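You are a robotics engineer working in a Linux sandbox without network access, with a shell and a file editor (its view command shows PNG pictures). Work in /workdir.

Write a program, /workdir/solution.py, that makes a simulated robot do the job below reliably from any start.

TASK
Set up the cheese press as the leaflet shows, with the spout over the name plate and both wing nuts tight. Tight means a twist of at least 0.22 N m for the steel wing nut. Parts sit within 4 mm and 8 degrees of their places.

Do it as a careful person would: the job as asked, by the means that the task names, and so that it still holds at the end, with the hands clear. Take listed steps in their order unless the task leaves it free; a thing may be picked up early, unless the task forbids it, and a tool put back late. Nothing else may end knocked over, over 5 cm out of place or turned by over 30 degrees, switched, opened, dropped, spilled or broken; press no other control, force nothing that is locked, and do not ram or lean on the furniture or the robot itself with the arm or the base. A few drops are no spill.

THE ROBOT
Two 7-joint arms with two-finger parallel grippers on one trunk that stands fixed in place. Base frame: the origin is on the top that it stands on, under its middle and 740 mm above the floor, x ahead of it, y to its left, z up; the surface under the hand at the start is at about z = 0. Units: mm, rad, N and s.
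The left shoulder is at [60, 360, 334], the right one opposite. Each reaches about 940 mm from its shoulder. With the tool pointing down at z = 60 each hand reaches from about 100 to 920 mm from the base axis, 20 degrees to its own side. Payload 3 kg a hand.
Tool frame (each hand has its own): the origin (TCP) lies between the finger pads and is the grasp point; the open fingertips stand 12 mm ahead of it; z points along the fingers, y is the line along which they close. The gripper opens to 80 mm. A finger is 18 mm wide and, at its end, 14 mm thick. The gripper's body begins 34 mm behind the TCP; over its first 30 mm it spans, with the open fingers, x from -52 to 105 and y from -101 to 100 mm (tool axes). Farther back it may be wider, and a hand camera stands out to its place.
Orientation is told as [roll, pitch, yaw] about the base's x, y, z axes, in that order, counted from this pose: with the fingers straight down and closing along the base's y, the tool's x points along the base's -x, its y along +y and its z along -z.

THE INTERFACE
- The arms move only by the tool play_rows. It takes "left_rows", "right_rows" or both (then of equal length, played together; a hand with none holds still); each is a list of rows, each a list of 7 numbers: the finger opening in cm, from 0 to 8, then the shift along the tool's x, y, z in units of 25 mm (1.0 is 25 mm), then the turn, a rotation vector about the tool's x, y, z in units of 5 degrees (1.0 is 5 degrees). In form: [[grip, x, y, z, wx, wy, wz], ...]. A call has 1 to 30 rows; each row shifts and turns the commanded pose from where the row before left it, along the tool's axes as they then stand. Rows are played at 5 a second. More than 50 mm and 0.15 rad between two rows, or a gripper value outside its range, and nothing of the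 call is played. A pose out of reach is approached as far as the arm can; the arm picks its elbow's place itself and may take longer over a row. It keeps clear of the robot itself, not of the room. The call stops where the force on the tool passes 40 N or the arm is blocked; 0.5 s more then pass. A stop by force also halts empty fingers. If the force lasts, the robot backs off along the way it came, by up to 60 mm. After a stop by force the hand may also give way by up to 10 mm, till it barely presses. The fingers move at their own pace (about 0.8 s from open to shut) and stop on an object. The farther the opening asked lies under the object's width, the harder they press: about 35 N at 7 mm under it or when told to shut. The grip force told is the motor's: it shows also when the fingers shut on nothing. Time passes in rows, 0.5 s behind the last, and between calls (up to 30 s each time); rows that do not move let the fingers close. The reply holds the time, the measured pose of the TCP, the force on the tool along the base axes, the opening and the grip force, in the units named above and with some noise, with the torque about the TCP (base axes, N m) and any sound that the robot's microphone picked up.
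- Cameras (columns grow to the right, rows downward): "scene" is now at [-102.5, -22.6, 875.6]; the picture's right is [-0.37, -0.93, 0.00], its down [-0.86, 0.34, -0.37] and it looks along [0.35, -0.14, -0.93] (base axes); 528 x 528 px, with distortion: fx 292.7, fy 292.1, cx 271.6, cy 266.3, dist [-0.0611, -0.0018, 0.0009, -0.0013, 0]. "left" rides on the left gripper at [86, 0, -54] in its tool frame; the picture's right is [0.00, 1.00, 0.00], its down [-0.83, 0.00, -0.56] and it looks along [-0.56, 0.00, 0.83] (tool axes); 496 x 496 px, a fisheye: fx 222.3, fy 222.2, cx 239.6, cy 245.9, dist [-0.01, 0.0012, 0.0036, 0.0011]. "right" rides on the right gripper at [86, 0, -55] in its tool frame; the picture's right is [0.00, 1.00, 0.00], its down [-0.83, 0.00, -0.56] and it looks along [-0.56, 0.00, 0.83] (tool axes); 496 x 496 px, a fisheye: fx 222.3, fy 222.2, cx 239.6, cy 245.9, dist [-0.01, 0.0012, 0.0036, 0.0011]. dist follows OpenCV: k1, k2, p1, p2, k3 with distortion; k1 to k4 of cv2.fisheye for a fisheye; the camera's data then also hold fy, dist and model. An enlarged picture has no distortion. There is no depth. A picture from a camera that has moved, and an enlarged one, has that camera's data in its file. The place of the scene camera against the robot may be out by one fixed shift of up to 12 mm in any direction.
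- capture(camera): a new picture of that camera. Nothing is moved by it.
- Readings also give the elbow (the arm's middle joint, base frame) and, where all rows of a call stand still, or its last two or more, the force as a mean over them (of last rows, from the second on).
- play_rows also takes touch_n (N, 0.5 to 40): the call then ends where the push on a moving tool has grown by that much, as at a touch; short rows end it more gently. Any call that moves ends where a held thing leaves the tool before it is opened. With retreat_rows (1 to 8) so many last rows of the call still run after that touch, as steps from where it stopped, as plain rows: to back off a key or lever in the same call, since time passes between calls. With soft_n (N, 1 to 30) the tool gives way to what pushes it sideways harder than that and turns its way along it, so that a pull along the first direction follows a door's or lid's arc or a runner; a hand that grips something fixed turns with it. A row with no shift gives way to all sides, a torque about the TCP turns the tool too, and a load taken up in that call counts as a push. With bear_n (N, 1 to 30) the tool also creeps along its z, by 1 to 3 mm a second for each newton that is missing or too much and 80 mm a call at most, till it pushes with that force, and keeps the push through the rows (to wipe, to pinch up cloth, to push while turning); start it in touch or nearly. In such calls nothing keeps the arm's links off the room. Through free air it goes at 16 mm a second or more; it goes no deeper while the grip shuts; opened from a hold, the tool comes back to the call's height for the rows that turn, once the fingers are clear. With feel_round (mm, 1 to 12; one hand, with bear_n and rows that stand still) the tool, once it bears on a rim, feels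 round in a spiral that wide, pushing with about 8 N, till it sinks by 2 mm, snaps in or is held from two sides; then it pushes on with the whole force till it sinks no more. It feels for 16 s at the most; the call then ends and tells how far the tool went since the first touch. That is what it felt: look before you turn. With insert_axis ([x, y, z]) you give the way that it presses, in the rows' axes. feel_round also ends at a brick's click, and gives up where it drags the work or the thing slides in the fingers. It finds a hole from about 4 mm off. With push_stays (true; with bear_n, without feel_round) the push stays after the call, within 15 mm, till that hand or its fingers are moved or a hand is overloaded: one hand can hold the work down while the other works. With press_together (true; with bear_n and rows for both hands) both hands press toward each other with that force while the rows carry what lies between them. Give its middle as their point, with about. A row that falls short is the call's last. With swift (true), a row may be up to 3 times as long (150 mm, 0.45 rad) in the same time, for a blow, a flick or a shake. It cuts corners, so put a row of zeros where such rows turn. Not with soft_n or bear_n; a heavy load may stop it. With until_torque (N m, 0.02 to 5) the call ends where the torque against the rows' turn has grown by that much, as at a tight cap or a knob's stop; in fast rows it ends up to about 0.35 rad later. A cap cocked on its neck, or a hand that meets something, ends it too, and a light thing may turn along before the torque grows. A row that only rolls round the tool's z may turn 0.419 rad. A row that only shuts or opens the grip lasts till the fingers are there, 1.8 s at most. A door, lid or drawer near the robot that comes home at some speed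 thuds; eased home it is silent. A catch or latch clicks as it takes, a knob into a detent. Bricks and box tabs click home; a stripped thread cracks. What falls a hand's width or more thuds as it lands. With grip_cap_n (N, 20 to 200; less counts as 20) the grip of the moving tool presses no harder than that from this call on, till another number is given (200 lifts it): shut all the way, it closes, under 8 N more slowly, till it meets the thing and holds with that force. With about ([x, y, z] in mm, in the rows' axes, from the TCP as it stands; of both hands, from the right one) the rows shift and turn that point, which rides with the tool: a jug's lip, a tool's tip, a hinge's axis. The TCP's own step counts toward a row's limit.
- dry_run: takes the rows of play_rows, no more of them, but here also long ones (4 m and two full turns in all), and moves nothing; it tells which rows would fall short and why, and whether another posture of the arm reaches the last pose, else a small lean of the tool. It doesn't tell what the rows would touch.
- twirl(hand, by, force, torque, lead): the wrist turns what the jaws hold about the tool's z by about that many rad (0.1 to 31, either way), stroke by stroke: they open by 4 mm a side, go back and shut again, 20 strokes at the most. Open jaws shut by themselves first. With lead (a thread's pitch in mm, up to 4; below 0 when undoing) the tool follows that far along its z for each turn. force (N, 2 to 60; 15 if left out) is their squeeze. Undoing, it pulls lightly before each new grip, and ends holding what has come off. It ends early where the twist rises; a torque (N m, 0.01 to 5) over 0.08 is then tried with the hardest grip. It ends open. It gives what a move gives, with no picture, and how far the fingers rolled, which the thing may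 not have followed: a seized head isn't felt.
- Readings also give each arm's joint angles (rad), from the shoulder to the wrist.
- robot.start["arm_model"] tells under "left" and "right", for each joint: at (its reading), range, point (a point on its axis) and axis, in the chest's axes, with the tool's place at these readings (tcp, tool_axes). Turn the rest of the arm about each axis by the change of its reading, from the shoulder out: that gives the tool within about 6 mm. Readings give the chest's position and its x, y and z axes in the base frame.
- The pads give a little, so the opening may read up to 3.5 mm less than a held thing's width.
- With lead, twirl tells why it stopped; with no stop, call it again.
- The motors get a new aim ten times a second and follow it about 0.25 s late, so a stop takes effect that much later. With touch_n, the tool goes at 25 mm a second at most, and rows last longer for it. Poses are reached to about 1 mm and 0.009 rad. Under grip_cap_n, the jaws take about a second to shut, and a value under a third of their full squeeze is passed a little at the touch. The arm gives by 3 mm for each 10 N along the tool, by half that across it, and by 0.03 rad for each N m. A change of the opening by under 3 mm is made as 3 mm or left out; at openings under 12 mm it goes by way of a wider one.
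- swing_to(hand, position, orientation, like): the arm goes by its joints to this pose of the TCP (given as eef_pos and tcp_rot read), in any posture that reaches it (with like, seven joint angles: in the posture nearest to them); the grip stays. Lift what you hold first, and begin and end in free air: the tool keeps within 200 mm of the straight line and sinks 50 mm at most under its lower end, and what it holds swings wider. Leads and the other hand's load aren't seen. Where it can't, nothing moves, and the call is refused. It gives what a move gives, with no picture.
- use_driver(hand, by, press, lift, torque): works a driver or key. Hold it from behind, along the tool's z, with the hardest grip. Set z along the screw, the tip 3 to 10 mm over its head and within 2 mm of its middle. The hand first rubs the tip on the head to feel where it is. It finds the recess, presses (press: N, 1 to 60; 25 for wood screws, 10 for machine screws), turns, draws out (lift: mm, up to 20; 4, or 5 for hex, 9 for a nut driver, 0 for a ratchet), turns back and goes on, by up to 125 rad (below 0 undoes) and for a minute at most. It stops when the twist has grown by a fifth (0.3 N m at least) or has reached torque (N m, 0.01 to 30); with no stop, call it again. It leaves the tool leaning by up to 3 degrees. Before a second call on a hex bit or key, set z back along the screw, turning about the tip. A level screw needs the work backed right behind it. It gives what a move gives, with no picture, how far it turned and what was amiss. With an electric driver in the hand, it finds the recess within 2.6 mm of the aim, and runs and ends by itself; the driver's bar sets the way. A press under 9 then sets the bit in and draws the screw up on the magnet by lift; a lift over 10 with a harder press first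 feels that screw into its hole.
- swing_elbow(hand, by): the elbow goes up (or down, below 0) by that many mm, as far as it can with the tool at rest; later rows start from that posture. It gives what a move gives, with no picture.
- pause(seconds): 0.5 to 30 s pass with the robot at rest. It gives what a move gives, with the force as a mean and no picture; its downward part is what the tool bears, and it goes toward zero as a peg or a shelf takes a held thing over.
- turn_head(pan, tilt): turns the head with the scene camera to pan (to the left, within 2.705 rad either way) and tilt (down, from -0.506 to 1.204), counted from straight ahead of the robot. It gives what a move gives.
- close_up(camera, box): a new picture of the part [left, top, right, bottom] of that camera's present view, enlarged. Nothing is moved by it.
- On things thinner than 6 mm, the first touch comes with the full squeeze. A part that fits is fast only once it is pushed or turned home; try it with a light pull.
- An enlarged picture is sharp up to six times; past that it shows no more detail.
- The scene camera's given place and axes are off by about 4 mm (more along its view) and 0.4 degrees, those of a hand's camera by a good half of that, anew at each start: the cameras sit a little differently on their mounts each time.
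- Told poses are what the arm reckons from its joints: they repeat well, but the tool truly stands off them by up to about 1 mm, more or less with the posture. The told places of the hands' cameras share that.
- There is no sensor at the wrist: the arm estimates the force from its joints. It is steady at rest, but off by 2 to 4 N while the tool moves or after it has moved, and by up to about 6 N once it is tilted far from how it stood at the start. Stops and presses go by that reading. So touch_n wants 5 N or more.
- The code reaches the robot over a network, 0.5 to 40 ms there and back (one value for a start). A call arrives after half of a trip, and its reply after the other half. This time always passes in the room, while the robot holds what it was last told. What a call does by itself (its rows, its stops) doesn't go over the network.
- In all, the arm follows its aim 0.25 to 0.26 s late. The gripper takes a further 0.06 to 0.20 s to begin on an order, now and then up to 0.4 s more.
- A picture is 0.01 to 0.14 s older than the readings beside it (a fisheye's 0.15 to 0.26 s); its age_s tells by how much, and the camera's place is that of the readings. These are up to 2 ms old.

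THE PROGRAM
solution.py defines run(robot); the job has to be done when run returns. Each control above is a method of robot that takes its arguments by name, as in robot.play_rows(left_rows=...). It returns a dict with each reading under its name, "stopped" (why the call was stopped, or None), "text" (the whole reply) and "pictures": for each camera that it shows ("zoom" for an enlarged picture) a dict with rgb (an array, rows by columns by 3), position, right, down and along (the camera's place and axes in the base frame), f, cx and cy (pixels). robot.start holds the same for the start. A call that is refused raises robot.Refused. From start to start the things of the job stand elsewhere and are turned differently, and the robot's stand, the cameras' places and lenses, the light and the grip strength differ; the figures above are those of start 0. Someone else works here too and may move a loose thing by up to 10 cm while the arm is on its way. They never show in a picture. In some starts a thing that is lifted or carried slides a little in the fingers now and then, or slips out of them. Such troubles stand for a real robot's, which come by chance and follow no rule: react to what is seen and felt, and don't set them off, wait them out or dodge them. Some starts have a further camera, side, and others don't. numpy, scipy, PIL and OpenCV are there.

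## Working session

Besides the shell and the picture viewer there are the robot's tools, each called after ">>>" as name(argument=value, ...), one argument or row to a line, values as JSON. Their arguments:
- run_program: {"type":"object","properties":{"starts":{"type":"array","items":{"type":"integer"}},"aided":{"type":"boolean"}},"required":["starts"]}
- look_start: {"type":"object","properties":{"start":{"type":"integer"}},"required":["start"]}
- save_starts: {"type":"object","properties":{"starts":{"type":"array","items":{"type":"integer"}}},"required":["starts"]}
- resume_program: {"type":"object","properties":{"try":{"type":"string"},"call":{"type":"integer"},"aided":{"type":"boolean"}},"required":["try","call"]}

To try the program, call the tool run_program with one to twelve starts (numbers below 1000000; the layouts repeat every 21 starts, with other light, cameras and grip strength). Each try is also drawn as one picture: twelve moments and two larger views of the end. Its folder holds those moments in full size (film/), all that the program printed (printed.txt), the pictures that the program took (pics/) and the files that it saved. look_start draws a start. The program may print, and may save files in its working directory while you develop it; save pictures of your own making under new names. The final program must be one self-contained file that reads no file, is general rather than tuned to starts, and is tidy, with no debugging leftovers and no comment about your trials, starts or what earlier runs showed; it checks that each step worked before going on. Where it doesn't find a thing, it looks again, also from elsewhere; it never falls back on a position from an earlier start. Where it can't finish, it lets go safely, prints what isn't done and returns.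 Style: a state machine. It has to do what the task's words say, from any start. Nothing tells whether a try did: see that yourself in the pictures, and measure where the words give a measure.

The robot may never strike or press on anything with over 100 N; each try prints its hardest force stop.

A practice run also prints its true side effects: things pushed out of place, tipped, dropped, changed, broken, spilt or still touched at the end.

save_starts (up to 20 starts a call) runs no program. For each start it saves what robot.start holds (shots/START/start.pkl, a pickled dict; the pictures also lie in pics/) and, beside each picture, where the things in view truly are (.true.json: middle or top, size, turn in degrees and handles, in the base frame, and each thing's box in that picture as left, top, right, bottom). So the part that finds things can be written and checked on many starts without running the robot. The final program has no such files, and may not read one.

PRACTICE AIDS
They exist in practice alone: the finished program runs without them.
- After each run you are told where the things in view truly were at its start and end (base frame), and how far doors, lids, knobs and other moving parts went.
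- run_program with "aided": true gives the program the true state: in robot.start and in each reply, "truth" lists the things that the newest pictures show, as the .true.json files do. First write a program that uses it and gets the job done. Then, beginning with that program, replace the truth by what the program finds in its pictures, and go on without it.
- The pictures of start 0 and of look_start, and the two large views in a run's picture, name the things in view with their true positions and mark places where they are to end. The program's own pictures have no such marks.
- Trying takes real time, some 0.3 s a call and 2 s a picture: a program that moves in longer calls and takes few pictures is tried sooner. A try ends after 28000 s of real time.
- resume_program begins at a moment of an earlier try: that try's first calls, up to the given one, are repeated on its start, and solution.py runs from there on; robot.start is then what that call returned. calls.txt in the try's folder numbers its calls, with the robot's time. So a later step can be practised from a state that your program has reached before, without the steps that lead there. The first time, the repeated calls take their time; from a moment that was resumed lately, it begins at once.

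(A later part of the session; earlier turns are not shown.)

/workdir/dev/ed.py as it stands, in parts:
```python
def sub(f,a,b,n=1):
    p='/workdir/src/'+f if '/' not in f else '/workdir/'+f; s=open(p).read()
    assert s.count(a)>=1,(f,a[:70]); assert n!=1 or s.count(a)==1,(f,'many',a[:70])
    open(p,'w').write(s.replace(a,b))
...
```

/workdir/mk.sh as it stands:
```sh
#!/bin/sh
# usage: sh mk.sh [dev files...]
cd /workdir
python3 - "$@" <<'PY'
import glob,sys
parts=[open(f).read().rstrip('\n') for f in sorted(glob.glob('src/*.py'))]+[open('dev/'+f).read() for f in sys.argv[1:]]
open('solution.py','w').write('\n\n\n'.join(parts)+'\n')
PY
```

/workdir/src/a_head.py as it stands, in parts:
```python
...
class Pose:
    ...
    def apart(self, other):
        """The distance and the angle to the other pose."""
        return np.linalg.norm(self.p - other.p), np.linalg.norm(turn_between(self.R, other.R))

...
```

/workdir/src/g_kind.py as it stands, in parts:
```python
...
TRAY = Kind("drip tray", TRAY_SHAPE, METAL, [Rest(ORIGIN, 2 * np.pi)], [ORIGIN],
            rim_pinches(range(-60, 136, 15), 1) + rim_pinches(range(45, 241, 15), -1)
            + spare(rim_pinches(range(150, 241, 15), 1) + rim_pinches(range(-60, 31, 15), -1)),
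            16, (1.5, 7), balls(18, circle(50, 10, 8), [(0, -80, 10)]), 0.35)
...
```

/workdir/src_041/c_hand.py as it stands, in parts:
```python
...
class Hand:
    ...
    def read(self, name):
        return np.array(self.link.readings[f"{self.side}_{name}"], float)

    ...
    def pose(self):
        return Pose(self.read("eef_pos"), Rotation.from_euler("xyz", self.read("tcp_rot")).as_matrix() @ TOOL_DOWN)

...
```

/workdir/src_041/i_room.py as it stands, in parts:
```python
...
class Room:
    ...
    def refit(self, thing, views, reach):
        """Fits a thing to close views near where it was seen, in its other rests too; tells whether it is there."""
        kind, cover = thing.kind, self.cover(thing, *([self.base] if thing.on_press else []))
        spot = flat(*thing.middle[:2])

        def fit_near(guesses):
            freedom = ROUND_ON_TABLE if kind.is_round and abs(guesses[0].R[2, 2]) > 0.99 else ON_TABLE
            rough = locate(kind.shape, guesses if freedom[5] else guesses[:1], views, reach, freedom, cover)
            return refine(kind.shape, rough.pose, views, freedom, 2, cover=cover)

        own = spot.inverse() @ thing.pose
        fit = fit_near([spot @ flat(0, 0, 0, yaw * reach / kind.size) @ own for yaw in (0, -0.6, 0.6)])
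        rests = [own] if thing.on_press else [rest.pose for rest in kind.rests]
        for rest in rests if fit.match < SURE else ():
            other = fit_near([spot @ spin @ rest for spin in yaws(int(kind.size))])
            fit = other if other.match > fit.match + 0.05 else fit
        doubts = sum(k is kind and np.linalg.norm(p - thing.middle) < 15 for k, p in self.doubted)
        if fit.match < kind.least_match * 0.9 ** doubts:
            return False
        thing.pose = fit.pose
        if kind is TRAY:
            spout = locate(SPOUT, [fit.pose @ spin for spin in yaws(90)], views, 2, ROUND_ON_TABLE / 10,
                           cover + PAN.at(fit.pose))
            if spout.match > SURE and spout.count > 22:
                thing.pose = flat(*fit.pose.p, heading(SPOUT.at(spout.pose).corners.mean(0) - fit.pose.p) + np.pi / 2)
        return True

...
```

>>> run_program(
  starts=[3,5,11,18,20],
  aided=true,
)

```text
start 3: the program ran to its end; ended at 288 s after 277 calls; force stops 0; side effects: none; picture: runs/043_start3/film.png
truly, at the start (base frame, mm): press base middle [366.0, 195.0, 110.0], turned -93.0 degrees; drip tray middle [345.0, 408.0, 10.0], turned 92.0 degrees; curd hoop middle [397.0, -50.0, 38.0], turned -148.0 degrees; follower disc middle [417.0, -185.0, 18.0], turned 77.0 degrees; pusher block middle [508.0, 292.0, 26.0], turned -180.0 degrees; press beam middle [239.0, -79.0, 11.0], turned 97.0 degrees; press spring middle [135.0, 166.0, 16.0], turned 160.0 degrees; press spring middle [126.0, 103.0, 16.0], turned -148.0 degrees; steel wing nut middle [200.0, -295.0, 9.0], turned -141.0 degrees; steel wing nut middle [214.0, 134.0, 9.0], turned -175.0 degrees; cheese press leaflet middle [634.0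, 42.0, 133.0], turned -91.0 degrees; canning jar middle [690.0, 580.0, 84.0], turned -76.0 degrees; canning jar middle [680.0, 700.0, 63.0], turned -90.0 degrees; canning jar middle [540.0, 780.0, 63.0], turned -104.0 degrees
truly, at the end (base frame, mm): press base middle [366.0, 195.0, 110.0], turned -93.0 degrees; drip tray middle [345.0, 408.0, 10.0], turned 92.0 degrees; curd hoop middle [376.0, -14.0, 46.0], turned -150.0 degrees; follower disc middle [417.0, -185.0, 18.0], turned 77.0 degrees; pusher block middle [508.0, 292.0, 26.0], turned -180.0 degrees; press beam middle [200.0, -121.0, 11.0], turned 90.0 degrees; press spring middle [135.0, 166.0, 16.0], turned 160.0 degrees; press spring middle [126.0, 103.0, 16.0], turned -148.0 degrees; steel wing nut middle [200.0, -295.0, 9.0], turned -141.0 degrees; steel wing nut middle [214.0, 134.0, 9.0], turned -175.0 degrees
grasp: the jaws missed the curd hoop
The cheese press is set up, and both wing nuts are tight.

start 5: the program ran to its end; ended at 336 s after 312 calls; force stops 0; side effects: none; picture: runs/043_start5/film.png
truly, at the start (base frame, mm): press base middle [368.0, 265.0, 110.0], turned -96.0 degrees; drip tray middle [259.0, 558.0, 10.0], turned -54.0 degrees; curd hoop middle [365.0, 9.0, 38.0], turned -85.0 degrees; follower disc middle [422.0, -153.0, 18.0], turned 99.0 degrees; pusher block middle [514.0, 464.0, 26.0], turned 154.0 degrees; press beam middle [135.0, -144.0, 11.0], turned -114.0 degrees; press spring middle [196.0, 99.0, 16.0], turned 63.0 degrees; press spring middle [235.0, 43.0, 16.0], turned -42.0 degrees; steel wing nut middle [283.0, -82.0, 9.0], turned -85.0 degrees; steel wing nut middle [83.0, 153.0, 9.0], turned 136.0 degrees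; cheese press leaflet middle [613.0, 91.0, 133.0], turned -82.0 degrees; canning jar middle [690.0, 680.0, 84.0], turned -76.0 degrees; canning jar middle [680.0, 800.0, 63.0], turned -90.0 degrees; canning jar middle [620.0, -330.0, 63.0], turned -104.0 degrees; canning jar middle [540.0, 880.0, 63.0], turned -104.0 degrees
truly, at the end (base frame, mm): press base middle [368.0, 265.0, 110.0], turned -96.0 degrees; drip tray middle [259.0, 558.0, 10.0], turned -54.0 degrees; curd hoop middle [254.0, -236.0, 46.0], turned 134.0 degrees; follower disc middle [422.0, -153.0, 18.0], turned 99.0 degrees; pusher block middle [514.0, 464.0, 26.0], turned 154.0 degrees; press beam middle [470.0, 600.0, 11.0], turned 0.0 degrees; press spring middle [196.0, 99.0, 16.0], turned 63.0 degrees; press spring middle [235.0, 43.0, 16.0], turned -42.0 degrees; steel wing nut middle [283.0, -82.0, 9.0], turned -85.0 degrees; steel wing nut middle [83.0, 153.0, 9.0], turned 136.0 degrees
grasp: the right arm was hindered: stopped in row 7 (right hand): the held thing left the tool; the commanded pose is now the measured one
grasp: the left arm was hindered: stopped in row 4 (left hand): the held thing left the tool; the commanded pose is now the measured one
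The cheese press is set up, and both wing nuts are tight.

start 11: the program ran to its end; ended at 528 s after 590 calls; force stops 0; side effects: none; picture: runs/043_start11/film.png
truly, at the start (base frame, mm): press base middle [198.0, -12.0, 110.0], turned 176.0 degrees; drip tray middle [286.0, 243.0, 10.0], turned -22.0 degrees; curd hoop middle [351.0, -290.0, 38.0], turned 21.0 degrees; follower disc middle [276.0, -513.0, 18.0], turned 5.0 degrees; pusher block middle [540.0, 76.0, 26.0], turned -47.0 degrees; press beam middle [484.0, -163.0, 11.0], turned -90.0 degrees; press spring middle [296.0, -423.0, 16.0], turned -54.0 degrees; press spring middle [411.0, -93.0, 16.0], turned -124.0 degrees; steel wing nut middle [178.0, -283.0, 9.0], turned -90.0 degrees; steel wing nut middle [255.0, -173.0, 9.0], turned -64.0 degrees; cheese press leaflet middle [645.0, -315.0, 133.0], turned -95.0 degrees; canning jar middle [620.0, -630.0, 63.0], turned -104.0 degrees
truly, at the end (base frame, mm): press base middle [198.0, -12.0, 110.0], turned 176.0 degrees; drip tray middle [300.0, 319.0, 10.0], turned 45.0 degrees; curd hoop middle [469.0, 210.0, 46.0], turned 90.0 degrees; follower disc middle [276.0, -513.0, 18.0], turned 5.0 degrees; pusher block middle [440.0, 59.0, 26.0], turned -77.0 degrees; press beam middle [484.0, -163.0, 11.0], turned -90.0 degrees; press spring middle [296.0, -423.0, 16.0], turned -54.0 degrees; press spring middle [411.0, -93.0, 16.0], turned -124.0 degrees; steel wing nut middle [178.0, -283.0, 9.0], turned -90.0 degrees; steel wing nut middle [255.0, -173.0, 9.0], turned -64.0 degrees
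choose: no arm can move the curd hoop
choose: no arm can move the curd hoop
choose: no arm can move the curd hoop
choose: no arm can move the curd hoop
approach: the curd hoop is not where it was seen
survey: the curd hoop is not to be seen
survey: the curd hoop is not to be seen
survey: the curd hoop is not to be seen
survey: the curd hoop is not to be seen
survey: the curd hoop is not to be seen
Not done: the curd hoop is not in place; the wing nut is not in place; the wing nut is not in place; the drip tray is not in place; the follower is not in place; the pusher is not in place; the beam is not in place; the spring is not in place; the spring is not in place; the wing nuts are not known to be tight

start 18: the program ran to its end; ended at 337 s after 305 calls; force stops 0; side effects: none; picture: runs/043_start18/film.png
truly, at the start (base frame, mm): press base middle [234.0, -178.0, 110.0], turned 0.0 degrees; drip tray middle [174.0, 36.0, 10.0], turned 157.0 degrees; curd hoop middle [399.0, -363.0, 38.0], turned -120.0 degrees; follower disc middle [85.0, -567.0, 18.0], turned 142.0 degrees; pusher block middle [479.0, -249.0, 26.0], turned 93.0 degrees; press beam middle [288.0, -440.0, 11.0], turned -87.0 degrees; press spring middle [270.0, -682.0, 16.0], turned -43.0 degrees; press spring middle [211.0, -417.0, 16.0], turned -175.0 degrees; steel wing nut middle [433.0, -551.0, 9.0], turned 52.0 degrees; steel wing nut middle [227.0, -585.0, 9.0], turned 105.0 degrees; canning jar middle [690.0, 180.0, 84.0], turned -76.0 degrees; cheese press leaflet middle [661.0, -477.0, 133.0], turned -88.0 degrees
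truly, at the end (base frame, mm): press base middle [234.0, -178.0, 110.0], turned 0.0 degrees; drip tray middle [174.0, 36.0, 10.0], turned 157.0 degrees; curd hoop middle [352.0, 61.0, 38.0], turned 169.0 degrees; follower disc middle [85.0, -567.0, 18.0], turned 142.0 degrees; pusher block middle [479.0, -249.0, 26.0], turned 93.0 degrees; press beam middle [288.0, -440.0, 11.0], turned -87.0 degrees; press spring middle [270.0, -682.0, 16.0], turned -43.0 degrees; press spring middle [211.0, -417.0, 16.0], turned -175.0 degrees; steel wing nut middle [433.0, -551.0, 9.0], turned 52.0 degrees; steel wing nut middle [227.0, -585.0, 9.0], turned 105.0 degrees
carry: the right arm was hindered: stopped (right hand): the held thing left the tool; the commanded pose is now the measured one
The cheese press is set up, and both wing nuts are tight.

start 20: the program did not end by itself; ended at 1277 s after 1060 calls; force stops 0; side effects: none; picture: runs/043_start20/film.png
truly, at the start (base frame, mm): press base middle [360.0, 202.0, 110.0], turned -95.0 degrees; drip tray middle [256.0, 475.0, 10.0], turned 35.0 degrees; curd hoop middle [405.0, -44.0, 38.0], turned -94.0 degrees; follower disc middle [207.0, -87.0, 18.0], turned -95.0 degrees; pusher block middle [505.0, 378.0, 26.0], turned 36.0 degrees; press beam middle [304.0, -104.0, 11.0], turned -92.0 degrees; press spring middle [359.0, -145.0, 16.0], turned 147.0 degrees; press spring middle [178.0, 156.0, 16.0], turned 43.0 degrees; steel wing nut middle [116.0, 196.0, 9.0], turned 79.0 degrees; steel wing nut middle [346.0, -310.0, 9.0], turned -89.0 degrees; cheese press leaflet middle [611.0, -7.0, 133.0], turned -93.0 degrees; canning jar middle [690.0, 580.0, 84.0], turned -76.0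 degrees; canning jar middle [680.0, 700.0, 63.0], turned -90.0 degrees
truly, at the end (base frame, mm): press base middle [360.0, 202.0, 110.0], turned -95.0 degrees; drip tray middle [256.0, 475.0, 10.0], turned 35.0 degrees; curd hoop middle [442.0, 514.0, 46.0], turned -135.0 degrees; follower disc middle [207.0, -87.0, 18.0], turned -95.0 degrees; pusher block middle [505.0, 378.0, 26.0], turned 36.0 degrees; press beam middle [304.0, -104.0, 11.0], turned -92.0 degrees; press spring middle [359.0, -145.0, 16.0], turned 147.0 degrees; press spring middle [178.0, 156.0, 16.0], turned 43.0 degrees; steel wing nut middle [116.0, 196.0, 9.0], turned 79.0 degrees; steel wing nut middle [346.0, -310.0, 9.0], turned -89.0 degrees; canning jar middle [540.0, 780.0, 63.0], turned -104.0 degrees; canning jar middle [690.0, 580.0, 84.0], turned -76.0 degrees; canning jar middle [680.0, 700.0, 63.0], turned -90.0 degrees
grasp: the left arm was hindered: stopped in row 5 (left hand): the held thing left the tool; the commanded pose is now the measured one
GUARD: out of real time
Current thread 0x00007f6433a546c0 (most recent call first):
  File "solution.py", line 2556 in stop

Thread 0x00007f644b4b4780 (most recent call first):
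  File "solution.py", line 297 in call
  File "solution.py", line 2470 in _logged
  File "solution.py", line 1456 in wide
  File "solution.py", line 2093 in look_at
  File "solution.py", line 2100 in approach
  File "solution.py", line 2543 in g
  File "solution.py", line 1944 in run
  File "solution.py", line 2565 in run
  File "<frozen runpy>", line 88 in _run_code
  File "<frozen runpy>", line 203 in _run_module_as_main
```

```bash
cd /workdir; for s in 3 5 11 18 20; do echo "== $s"; grep -E '=grip|!!|=plan|=found curd|=refit curd|STATE (lay|grasp)' runs/043_start$s/log.txt | sed -E 's/\[0\.[0-9]+(, -?[0-9.]+)+\]//; s/ \[ ?-?[0-9. -]{28,}\]//g' | cut -c1-150 | grep -v STATE | head -34; done
```

```text
== 3
=found curd hoop 0.89 at [397.4 -49.6  37.5] err [ 0.4  0.4 -0.5] yaw 0/-148.0 tilt 0/0
=plan curd hoop left cost 11.1 (3.5 3.7) RELAY grasp [ 0. 44. 70.] lean 0.80
=refit curd hoop True m0.87 n134 at [397.5 -50.3  37.5] err [ 0.5 -0.3 -0.5] yaw -30/-148.0 tilt 0/0
=refit curd hoop True m0.81 n136 at [396.  -50.   37.5] err [-1.  -0.  -0.5] yaw -30/-148.0 tilt 0/0
=grip curd hoop  [49.  43.7 51. ] at [393.8 -47.7 128. ] err [-0.2 -0.7 -0. ] yaw -26/-153.0 tilt 0/1
=grip curd hoop  [47.9 43.3 51.7] at [ 409.7 -358.9  135.4] err [-0.3  0.1  0.4] yaw -55/-135.0 tilt 89/90
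=found curd hoop 0.92 at [ 414.2 -355.2   46. ] err [0.2 0.8 0. ] yaw -135/-135.0 tilt 90/90
=plan curd hoop right cost 8.4 (2.8 2.3) RELAY grasp [ 0. 44. 70.] lean 0.55
=refit curd hoop True m0.77 n138 at [ 414.1 -354.3   46. ] err [0.1 1.7 0. ] yaw -90/-135.0 tilt 90/90
=refit curd hoop True m0.78 n138 at [ 413.9 -354.6   46. ] err [-0.1  1.4  0. ] yaw -90/-135.0 tilt 90/90
=grip curd hoop  [35.3 42.3 61.3] at [ 343.3 -282.6  119. ] err [0.3 1.4 0. ] yaw -118/-135.0 tilt 89/89
=grip curd hoop  [36.1 42.3 61.7] at [380.  -30.1 126.7] err [-0.  -0.1  0.7] yaw -47/-164.0 tilt 0/0
=found curd hoop 0.89 at [379.8 -30.3  37.5] err [ 0.8 -0.3 -0.5] yaw 0/-162.0 tilt 0/0
=plan curd hoop right cost 13.1 (3.5 5.7) RELAY grasp [ 0. 44. 70.] lean 0.80
=refit curd hoop True m0.83 n136 at [379.  -29.3  37.5] err [-0.   0.7 -0.5] yaw -165/-162.0 tilt 0/0
=refit curd hoop True m0.79 n136 at [377.8 -28.9  37.5] err [-1.2  1.1 -0.5] yaw -165/-162.0 tilt 0/0
=grip curd hoop  [ 50.  -44.2  50.4] at [377.3 -29.7 127.3] err [0.3 1.3 0.3] yaw -164/-159.0 tilt 0/1
=grip curd hoop  [ 48.5 -43.5  50.3] at [378.9 -29.4 135.3] err [-0.1  0.6  0.3] yaw 104/-136.0 tilt 89/90
=found curd hoop 0.88 at [378.6 -31.3  46. ] err [-0.4  0.7  0. ] yaw 46/-137.0 tilt 90/90
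=plan curd hoop right cost 8.0 (1.7 3.4) RELAY grasp [ 0. 44. 70.] lean 0.55
=refit curd hoop True m0.68 n138 at [377.9 -31.7  46. ] err [-1.1  0.3  0. ] yaw 91/-137.0 tilt 90/90
=refit curd hoop True m0.68 n138 at [377.8 -31.7  46. ] err [-1.2  0.3  0. ] yaw 91/-137.0 tilt 90/90
!! grasp: the jaws missed the curd hoop
=found curd hoop 0.85 at [376.3 -13.2  46. ] err [0.3 0.8 0. ] yaw 30/-150.0 tilt 90/90
=plan curd hoop right cost 8.5 (2.0 3.5) RELAY grasp [ 0. 44. 70.] lean 0.55
=refit curd hoop True m0.69 n100 at [375.6 -14.2  46. ] err [-0.4 -0.2  0. ] yaw -150/-150.0 tilt 90/90
=plan beam left cost 6.5 (0.1 3.4) RELAY grasp [45.  0. 17.] lean 0.00
=grip beam  [45.9  0.4 17.6] at [238.7 -77.4 100.4] err [-0.3  0.6 -0.6] yaw -83/97.0 tilt 0/0
=grip beam  [45.9  0.4 17.6] at [ 199.9 -120.3  101.2] err [-0.1  0.7  0.2] yaw -90/90.0 tilt 0/0
!! The cheese press is set up, and both wing nuts are tight.
== 5
=found curd hoop 0.88 at [363.5   6.5  37.5] err [-1.5 -2.5 -0.5] yaw 0/-85.0 tilt 0/0
=plan curd hoop right cost 10.5 (3.5 3.0) RELAY grasp [ 0. 44. 70.] lean 0.80
=refit curd hoop True m0.91 n122 at [365.6  10.3  37.5] err [ 0.6  1.3 -0.5] yaw 15/-85.0 tilt 0/0
=refit curd hoop True m0.76 n136 at [364.2   9.6  37.5] err [-0.8  0.6 -0.5] yaw 15/-85.0 tilt 0/0
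=grip curd hoop  [49.  42.1 50.7] at [362.   11.6 127.4] err [-0.   0.6  0.4] yaw 15/-89.0 tilt 1/1
=grip curd hoop  [48.  42.8 50.9] at [ 260.5 -239.8  135.1] err [0.5 0.2 0.1] yaw 113/90.0 tilt 90/90
=found curd hoop 0.89 at [ 259.7 -241.3   46. ] err [-0.3 -0.3  0. ] yaw 90/90.0 tilt 90/90
=plan curd hoop right cost 5.9 (1.5 1.6) RELAY grasp [ 0. 44. 70.] lean 0.55
=refit curd hoop True m0.80 n138 at [ 259.5 -241.    46. ] err [-0.5 -0.   0. ] yaw -45/90.0 tilt 90/90
=refit curd hoop True m0.79 n138 at [ 259.6 -241.1   46. ] err [-0.4 -0.1  0. ] yaw -45/90.0 tilt 90/90
=grip curd hoop  [ 34.3 -43.2  59.4] at [ 363.  -240.1  119.3] err [-0.  -0.1  0.3] yaw 72/90.0 tilt 89/89
=grip curd hoop  [ 34.4 -43.   60.2] at [380.1  30.9 126.9] err [ 0.1  0.9 -0.1] yaw -179/-102.0 tilt 1/1
=found curd hoop 0.89 at [377.5  27.   37.5] err [-1.5 -3.  -0.5] yaw 0/-103.0 tilt 0/0
=plan curd hoop right cost 10.9 (3.5 3.4) RELAY grasp [ 0. 44. 70.] lean 0.80
=refit curd hoop True m0.86 n120 at [380.   30.7  37.5] err [ 1.   0.7 -0.5] yaw -150/-103.0 tilt 0/0
=refit curd hoop True m0.80 n136 at [378.1  30.8  37.5] err [-0.9  0.8 -0.5] yaw -150/-103.0 tilt 0/0
!! grasp: the right arm was hindered: stopped in row 7 (right hand): the held thing left the tool; the commanded pose is now the measured one
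=found curd hoop 0.86 at [377.9  25.7  37.5] err [-1.1 -3.3 -0.5] yaw 0/-101.0 tilt 0/0
=plan curd hoop right cost 10.9 (3.5 3.4) RELAY grasp [ 0. 44. 70.] lean 0.80
=refit curd hoop True m0.90 n120 at [379.9  29.5  37.5] err [ 0.9  0.5 -0.5] yaw -150/-101.0 tilt 0/0
=refit curd hoop True m0.83 n136 at [378.3  29.9  37.5] err [-0.7  0.9 -0.5] yaw -150/-101.0 tilt 0/0
=grip curd hoop  [ 50.3 -44.5  50. ] at [377.7  29.6 126.9] err [-0.3  1.6 -0.1] yaw -152/-99.0 tilt 0/1
=grip curd hoop  [ 48.9 -44.2  50.2] at [ 260.4 -238.9  135.4] err [0.4 0.1 0.4] yaw 49/135.0 tilt 90/90
=found curd hoop 0.91 at [ 253.3 -236.4   46. ] err [-0.7 -0.4  0. ] yaw -45/134.0 tilt 90/89
=plan beam left cost 10.0 (1.3 5.7) RELAY grasp [-40.   0.  17.] lean 0.00
!! grasp: the left arm was hindered: stopped in row 4 (left hand): the held thing left the tool; the commanded pose is now the measured one
=found curd hoop 0.91 at [ 253.3 -236.4   46. ] err [-0.7 -0.4  0. ] yaw -45/134.0 tilt 90/89
=plan beam left cost 8.8 (1.3 4.5) RELAY grasp [-40.   0.  17.] lean 0.00
=grip beam  [-40.    0.4  17.4] at [ 133.6 -142.9  100.8] err [-0.4  0.1 -0.2] yaw -114/-114.0 tilt 0/0
=grip beam  [-36.8  -0.5  25.2] at [468.7 599.7  93.3] err [-0.3 -0.3  0.3] yaw -0/0.0 tilt 9/9
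!! The cheese press is set up, and both wing nuts are tight.
== 11
=found curd hoop 0.84 at [ 351.1 -290.1   37.5] err [ 0.1 -0.1 -0.5] yaw 0/21.0 tilt 0/0
=plan curd hoop left cost 10.4 (3.6 2.8) RELAY grasp [ 0. 44. 70.] lean 0.80
=refit curd hoop True m0.79 n124 at [ 351.8 -287.9   37.5] err [ 0.8  2.1 -0.5] yaw -90/21.0 tilt 0/0
=refit curd hoop True m0.71 n136 at [ 351.1 -289.2   37.5] err [ 0.1  0.8 -0.5] yaw -90/21.0 tilt 0/0
=grip curd hoop  [ 49.2 -43.3  51.3] at [ 352.4 -291.6  127.6] err [-0.6  0.4 -0.4] yaw -93/23.0 tilt 0/0
=grip curd hoop  [ 47.6 -43.8  51. ] at [471.4 208.9 136. ] err [ 1.4 -0.1  0. ] yaw 8/90.0 tilt 88/89
=found curd hoop 0.84 at [468.5 210.6  46. ] err [-0.5  0.6  0. ] yaw 90/90.0 tilt 90/90
=plan drip tray right cost 3.6 (0.0 3.1) RELAY grasp [ 56. -32.  22.] lean 0.00
=grip drip tray  [ 4.5 62.7 22.8] at [284.  238.8  98.7] err [-1.   0.8 -0.3] yaw -19/-19.0 tilt 1/1
=grip drip tray  [ 3.4 62.3 23.1] at [300.  321.4  99.3] err [-0.   1.4 -0.7] yaw 45/45.0 tilt 0/0
=found curd hoop 0.83 at [468.7 210.7  46. ] err [-0.3  0.7  0. ] yaw 90/90.0 tilt 90/90
!! no forced plan
=plan pusher right cost 1.5 (0.2 0.8) RELAY grasp [ 0.  0. 41.] lean 0.00
=grip pusher  [-0.4 -0.3 41. ] at [539.9  78.2 116.4] err [-0.1  2.2  0.4] yaw 75/-47.0 tilt 0/0
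=grip pusher  [-0.4 -0.3 41. ] at [439.8  59.3 115.4] err [ 0.8  1.3 -0.6] yaw 45/-77.0 tilt 0/0
=found curd hoop 0.83 at [468.7 210.8  46. ] err [-0.3  0.8  0. ] yaw 90/90.0 tilt 90/90
!! choose: no arm can move the curd hoop
=found curd hoop 0.84 at [468.6 210.8  46. ] err [-0.4  0.8  0. ] yaw 89/90.0 tilt 90/90
!! choose: no arm can move the curd hoop
=found curd hoop 0.84 at [468.6 210.9  46. ] err [-0.4  0.9  0. ] yaw 90/90.0 tilt 90/90
!! choose: no arm can move the curd hoop
=found curd hoop 0.39 at [763.9 346.6  46. ] err [294.9 136.6   0. ] yaw -122/90.0 tilt 90/90
!! choose: no arm can move the curd hoop
=found curd hoop 0.37 at [474.4 231.   37.5] err [ 5.4 21.  -8.5] yaw 0/90.0 tilt 0/90
=plan curd hoop left cost 1.0 (0.0 0.3) press grasp [ 0. 44. 70.] lean 0.00
=refit curd hoop False m0.42 n58 at [474.4 231.   37.5] err [ 5.4 21.  -8.5] yaw -135/90.0 tilt 0/90
!! approach: the curd hoop is not where it was seen
!! survey: the curd hoop is not to be seen
!! survey: the curd hoop is not to be seen
!! survey: the curd hoop is not to be seen
!! survey: the curd hoop is not to be seen
!! survey: the curd hoop is not to be seen
!! Not done: the curd hoop is not in place; the wing nut is not in place; the wing nut is not in place; the drip tray is not in place; the follower is
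== 18
=found curd hoop 0.81 at [ 400.9 -365.1   37.5] err [ 1.9 -2.1 -0.5] yaw 0/-120.0 tilt 0/0
=plan curd hoop right cost 8.7 (3.5 1.1) RELAY grasp [ 0. 44. 70.] lean 0.80
=refit curd hoop True m0.78 n134 at [ 398.6 -362.4   37.5] err [-0.4  0.6 -0.5] yaw 165/-120.0 tilt 0/0
=refit curd hoop True m0.44 n89 at [ 397.  -362.3   37.5] err [-2.   0.7 -0.5] yaw 165/-120.0 tilt 0/0
=grip curd hoop  [ 49.7 -42.3  51.3] at [ 394.2 -363.8  126.9] err [ 0.2  0.2 -0.1] yaw 164/-114.0 tilt 1/1
=grip curd hoop  [ 47.9 -42.3  53.1] at [380.1  60.4 135.4] err [0.1 0.4 0.4] yaw 64/135.0 tilt 87/87
=found curd hoop 0.89 at [378.   61.3  46. ] err [-0.   1.3  0. ] yaw -44/136.0 tilt 90/90
=plan curd hoop left cost 9.1 (4.4 0.7) RELAY grasp [ 0. 44. 70.] lean 0.80
=refit curd hoop True m0.79 n100 at [380.1  60.8  46. ] err [2.1 0.8 0. ] yaw 135/136.0 tilt 90/90
=plan curd hoop left cost 8.3 (4.3 0.7) RELAY grasp [ 0. 44. 70.] lean 0.80
=refit curd hoop True m0.85 n132 at [380.   60.9  46. ] err [2.  0.9 0. ] yaw -179/136.0 tilt 90/90
=refit curd hoop True m0.79 n130 at [379.8  61.2  46. ] err [1.8 1.2 0. ] yaw -179/136.0 tilt 90/90
=grip curd hoop  [-49.8 -41.5  51.3] at [438.1 118.3 118.4] err [-0.9  0.3  0.4] yaw 109/136.0 tilt 91/90
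=grip curd hoop  [-49.7 -41.3  51.8] at [470.7 -30.1 127. ] err [-0.3 -0.1 -0. ] yaw -45/-146.0 tilt 1/3
=found curd hoop 0.89 at [469.6 -28.9  37.5] err [-0.4  0.1 -0.5] yaw 0/-145.0 tilt 0/0
=plan curd hoop right cost 9.4 (3.5 1.8) RELAY grasp [ 0. 44. 70.] lean 0.80
=refit curd hoop True m0.86 n130 at [468.9 -28.6  37.5] err [-1.1  0.4 -0.5] yaw -135/-145.0 tilt 0/0
=refit curd hoop True m0.73 n136 at [467.3 -28.8  37.5] err [-2.7  0.2 -0.5] yaw -135/-145.0 tilt 0/0
=grip curd hoop  [ 48.3 -45.   51.6] at [465.  -30.6 128. ] err [-1.   0.4 -0. ] yaw -134/-140.0 tilt 0/0
!! carry: the right arm was hindered: stopped (right hand): the held thing left the tool; the commanded pose is now the measured one
=found curd hoop 0.86 at [583.  -58.1  37.5] err [-0.  -0.1 -0.5] yaw 0/-133.0 tilt 0/0
=plan curd hoop left cost 9.2 (3.6 1.6) RELAY grasp [ 0. 44. 70.] lean 0.80
=refit curd hoop True m0.87 n130 at [584.9 -57.4  37.5] err [ 1.9  0.6 -0.5] yaw -120/-133.0 tilt 0/0
=refit curd hoop True m0.74 n136 at [583.5 -57.9  37.5] err [ 0.5  0.1 -0.5] yaw -120/-133.0 tilt 0/0
=grip curd hoop  [ 49.3 -42.8  51.1] at [583.4 -60.3 127.4] err [-0.6 -0.3 -0.6] yaw -120/-131.0 tilt 1/0
=grip curd hoop  [ 48.  -42.5  51. ] at [471.  -30.4 134.9] err [-0.  -0.4 -0.1] yaw 14/-135.0 tilt 90/90
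=found curd hoop 0.84 at [472.  -31.1  46. ] err [ 2.  -2.1  0. ] yaw -134/-133.0 tilt 90/90
=plan curd hoop right cost 6.2 (1.8 1.4) RELAY grasp [ 0. 44. 70.] lean 0.55
=refit curd hoop True m0.70 n100 at [468.7 -28.2  46. ] err [-1.3  0.8  0. ] yaw 46/-133.0 tilt 90/90
=plan curd hoop right cost 8.6 (4.3 1.2) RELAY grasp [ 0. 44. 70.] lean 0.80
=refit curd hoop True m0.66 n96 at [468.7 -27.3  46. ] err [-1.3  1.7  0. ] yaw 91/-133.0 tilt 90/90
=refit curd hoop True m0.60 n96 at [465.8 -24.5  46. ] err [-4.2  4.5  0. ] yaw 91/-133.0 tilt 90/90
=grip curd hoop  [-44.6 -45.4  47.8] at [529.8 -85.4 118.5] err [-0.2  2.6 -0.5] yaw 94/-136.0 tilt 89/90
=grip curd hoop  [-43.7 -45.   47.2] at [350.   60.6 128.7] err [-1.  -1.4 -1.3] yaw 0/169.0 tilt 0/2
== 20
=found curd hoop 0.85 at [405.5 -44.2  37.5] err [ 0.5 -0.2 -0.5] yaw 0/-94.0 tilt 0/0
=plan curd hoop left cost 12.2 (3.5 4.4) RELAY grasp [ 0. 44. 70.] lean 0.80
=refit curd hoop True m0.87 n126 at [405.8 -43.6  37.5] err [ 0.8  0.4 -0.5] yaw 15/-94.0 tilt 0/0
=refit curd hoop True m0.76 n136 at [404.8 -44.2  37.5] err [-0.2 -0.2 -0.5] yaw 15/-94.0 tilt 0/0
=grip curd hoop  [48.5 43.7 51.2] at [401.6 -43.9 127.7] err [-0.4  0.1 -0.3] yaw 17/-97.0 tilt 1/0
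=grip curd hoop  [44.  43.6 55.5] at [439.8 510.3 132.7] err [-0.2  0.3 -0.3] yaw -52/-137.0 tilt 85/85
=found curd hoop 0.82 at [440.  508.1  46. ] err [1.  0.1 0. ] yaw 45/-135.0 tilt 90/90
=plan curd hoop left cost 8.8 (3.4 2.6) RELAY grasp [ 0. 44. 70.] lean 0.55
=refit curd hoop True m0.79 n100 at [438.4 508.7  46. ] err [-0.6  0.7  0. ] yaw -135/-135.0 tilt 90/90
=plan curd hoop left cost 8.2 (2.0 2.6) RELAY grasp [ 0. 44. 70.] lean 0.55
=refit curd hoop True m0.70 n138 at [438.8 508.7  46. ] err [-0.2  0.7  0. ] yaw 90/-135.0 tilt 90/90
=refit curd hoop True m0.79 n100 at [438.7 508.8  46. ] err [-0.3  0.8  0. ] yaw 45/-135.0 tilt 90/90
=plan curd hoop left cost 8.7 (3.0 2.6) RELAY grasp [ 0. 44. 70.] lean 0.55
=refit curd hoop True m0.68 n138 at [438.3 508.6  46. ] err [-0.7  0.6  0. ] yaw -90/-135.0 tilt 90/90
=refit curd hoop True m0.81 n100 at [438.5 508.7  46. ] err [-0.5  0.7  0. ] yaw -135/-135.0 tilt 90/90
=plan curd hoop left cost 7.9 (2.0 2.6) RELAY grasp [ 0. 44. 70.] lean 0.55
=refit curd hoop True m0.70 n138 at [438.5 509.   46. ] err [-0.5  1.   0. ] yaw 90/-135.0 tilt 90/90
=refit curd hoop True m0.69 n138 at [438.7 508.6  46. ] err [-0.3  0.6  0. ] yaw 90/-135.0 tilt 90/90
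=grip curd hoop  [ 33.5 -44.7  61.4] at [366.7 580.3 118.4] err [0.7 1.3 0.4] yaw 170/-136.0 tilt 88/88
=grip curd hoop  [ 31.7 -44.1  63.9] at [408.4 -28.7 125.6] err [ 0.4  1.3 -0.4] yaw 136/-160.0 tilt 3/3
=found curd hoop 0.83 at [408.3 -32.8  37.5] err [-1.7 -0.8 -0.5] yaw 0/-161.0 tilt 0/0
=plan curd hoop left cost 13.2 (3.5 5.4) RELAY grasp [ 0. 44. 70.] lean 0.80
=refit curd hoop True m0.83 n124 at [410.8 -31.7  37.5] err [ 0.8  0.3 -0.5] yaw 150/-161.0 tilt 0/0
=refit curd hoop True m0.70 n136 at [410.4 -30.5  37.5] err [ 0.4  1.5 -0.5] yaw 150/-161.0 tilt 0/0
!! grasp: the left arm was hindered: stopped in row 5 (left hand): the held thing left the tool; the commanded pose is now the measured one
=found curd hoop 0.84 at [401.7 -36.7  37.5] err [-1.3 -1.7 -0.5] yaw 0/-165.0 tilt 0/0
=plan curd hoop left cost 12.3 (3.5 4.5) RELAY grasp [ 0. 44. 70.] lean 0.80
=refit curd hoop True m0.83 n123 at [404.4 -35.5  37.5] err [ 1.4 -0.5 -0.5] yaw 165/-165.0 tilt 0/0
=refit curd hoop True m0.72 n136 at [403.  -34.6  37.5] err [-0.   0.4 -0.5] yaw 165/-165.0 tilt 0/0
=grip curd hoop  [ 49.8 -43.5  51. ] at [400.4 -34.6 126.7] err [ 0.4  0.4 -0.3] yaw 162/-161.0 tilt 0/0
=grip curd hoop  [ 47.5 -43.8  53.7] at [439.6 509.8 134.1] err [ 0.6 -0.2  0.1] yaw 152/-139.0 tilt 87/87
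=found curd hoop 0.83 at [443.4 513.   46. ] err [ 1.4 -1.   0. ] yaw 46/-135.0 tilt 90/89
=plan curd hoop left cost 10.7 (4.3 2.6) RELAY grasp [ 0. 44. 70.] lean 0.80
=refit curd hoop True m0.79 n100 at [441.5 514.   46. ] err [-0.5 -0.   0. ] yaw -134/-135.0 tilt 90/89
```

```bash
cd /workdir && cat > /tmp/e2.py <<'EOF'
exec(open('/workdir/dev/ed.py').read())
sub('i_room.py','''        thing.pose = fit.pose
        if kind is TRAY:''','''        thing.pose = min((fit.pose @ spin for spin in kind.spins), key=lambda pose: pose.apart(thing.pose)[1])
        if kind is TRAY:''')
EOF
python3 /tmp/e2.py; grep -n 'def apart' -A4 src/a_head.py; grep -n 'refit(' src/*.py; grep -c 'STATE' runs/043_start20/log.txt; grep -E 'STATE' runs/043_start20/log.txt | tail -8; grep -E '=refit curd' runs/043_start20/log.txt | tail -4 | cut -c1-140; for s in 039 040; do for d in runs/${s}_start*; do grep STATE $d/log.txt | awk '{print $2}' | paste -sd' ' | grep -o 'approach choose' | wc -l; done | paste -sd' '; done
```

```text
106:    def apart(self, other):
107-        """The distance and the angle to the other pose."""
108-        return np.linalg.norm(self.p - other.p), np.linalg.norm(turn_between(self.R, other.R))
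109-
110-    @property
src/i_room.py:132:    def refit(self, thing, views, reach):
src/j_job.py:453:        if not self.room.refit(thing, views, reach):
src/j_job.py:707:        if not room.refit(thing, views, 6):
295
STATE choose call 1038 t1246 placed 0 setbacks 0
STATE approach call 1038 t1246 placed 0 setbacks 0
STATE choose call 1044 t1254 placed 0 setbacks 0
STATE approach call 1044 t1254 placed 0 setbacks 0
STATE choose call 1050 t1263 placed 0 setbacks 0
STATE approach call 1050 t1263 placed 0 setbacks 0
STATE choose call 1056 t1270 placed 0 setbacks 0
STATE approach call 1056 t1270 placed 0 setbacks 0
=refit curd hoop True m0.71 n100 at [441.5 514.6  46. ] err [-0.5  0.6  0. ] yaw 46/-135.0 tilt 90/89
=refit curd hoop True m0.79 n100 at [441.5 514.1  46. ] err [-0.5  0.1  0. ] yaw -134/-135.0 tilt 90/89
=refit curd hoop True m0.75 n100 at [441.4 514.5  46. ] err [-0.6  0.5  0. ] yaw 45/-135.0 tilt 90/89
=refit curd hoop True m0.80 n100 at [441.6 514.3  46. ] err [-0.4  0.3  0. ] yaw -134/-135.0 tilt 90/89
0 0 0 0 0 0 0 0 0 0 0 0
0 0 0 0 11 0
```

```bash
cd /workdir && sh mk.sh && awk 'length>120' src/*.py; python3 dev/lint.py; cp -r src src_044; sh mk.sh aid.py; python3 -c "import ast;ast.parse(open('solution.py').read())"
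```

```text
unused: ['_', '__add__', '__matmul__', 'approach', 'check', 'find_bore', 'finish', 'give_up', 'read_plate', 'recover']
long: [] lines 2452
```

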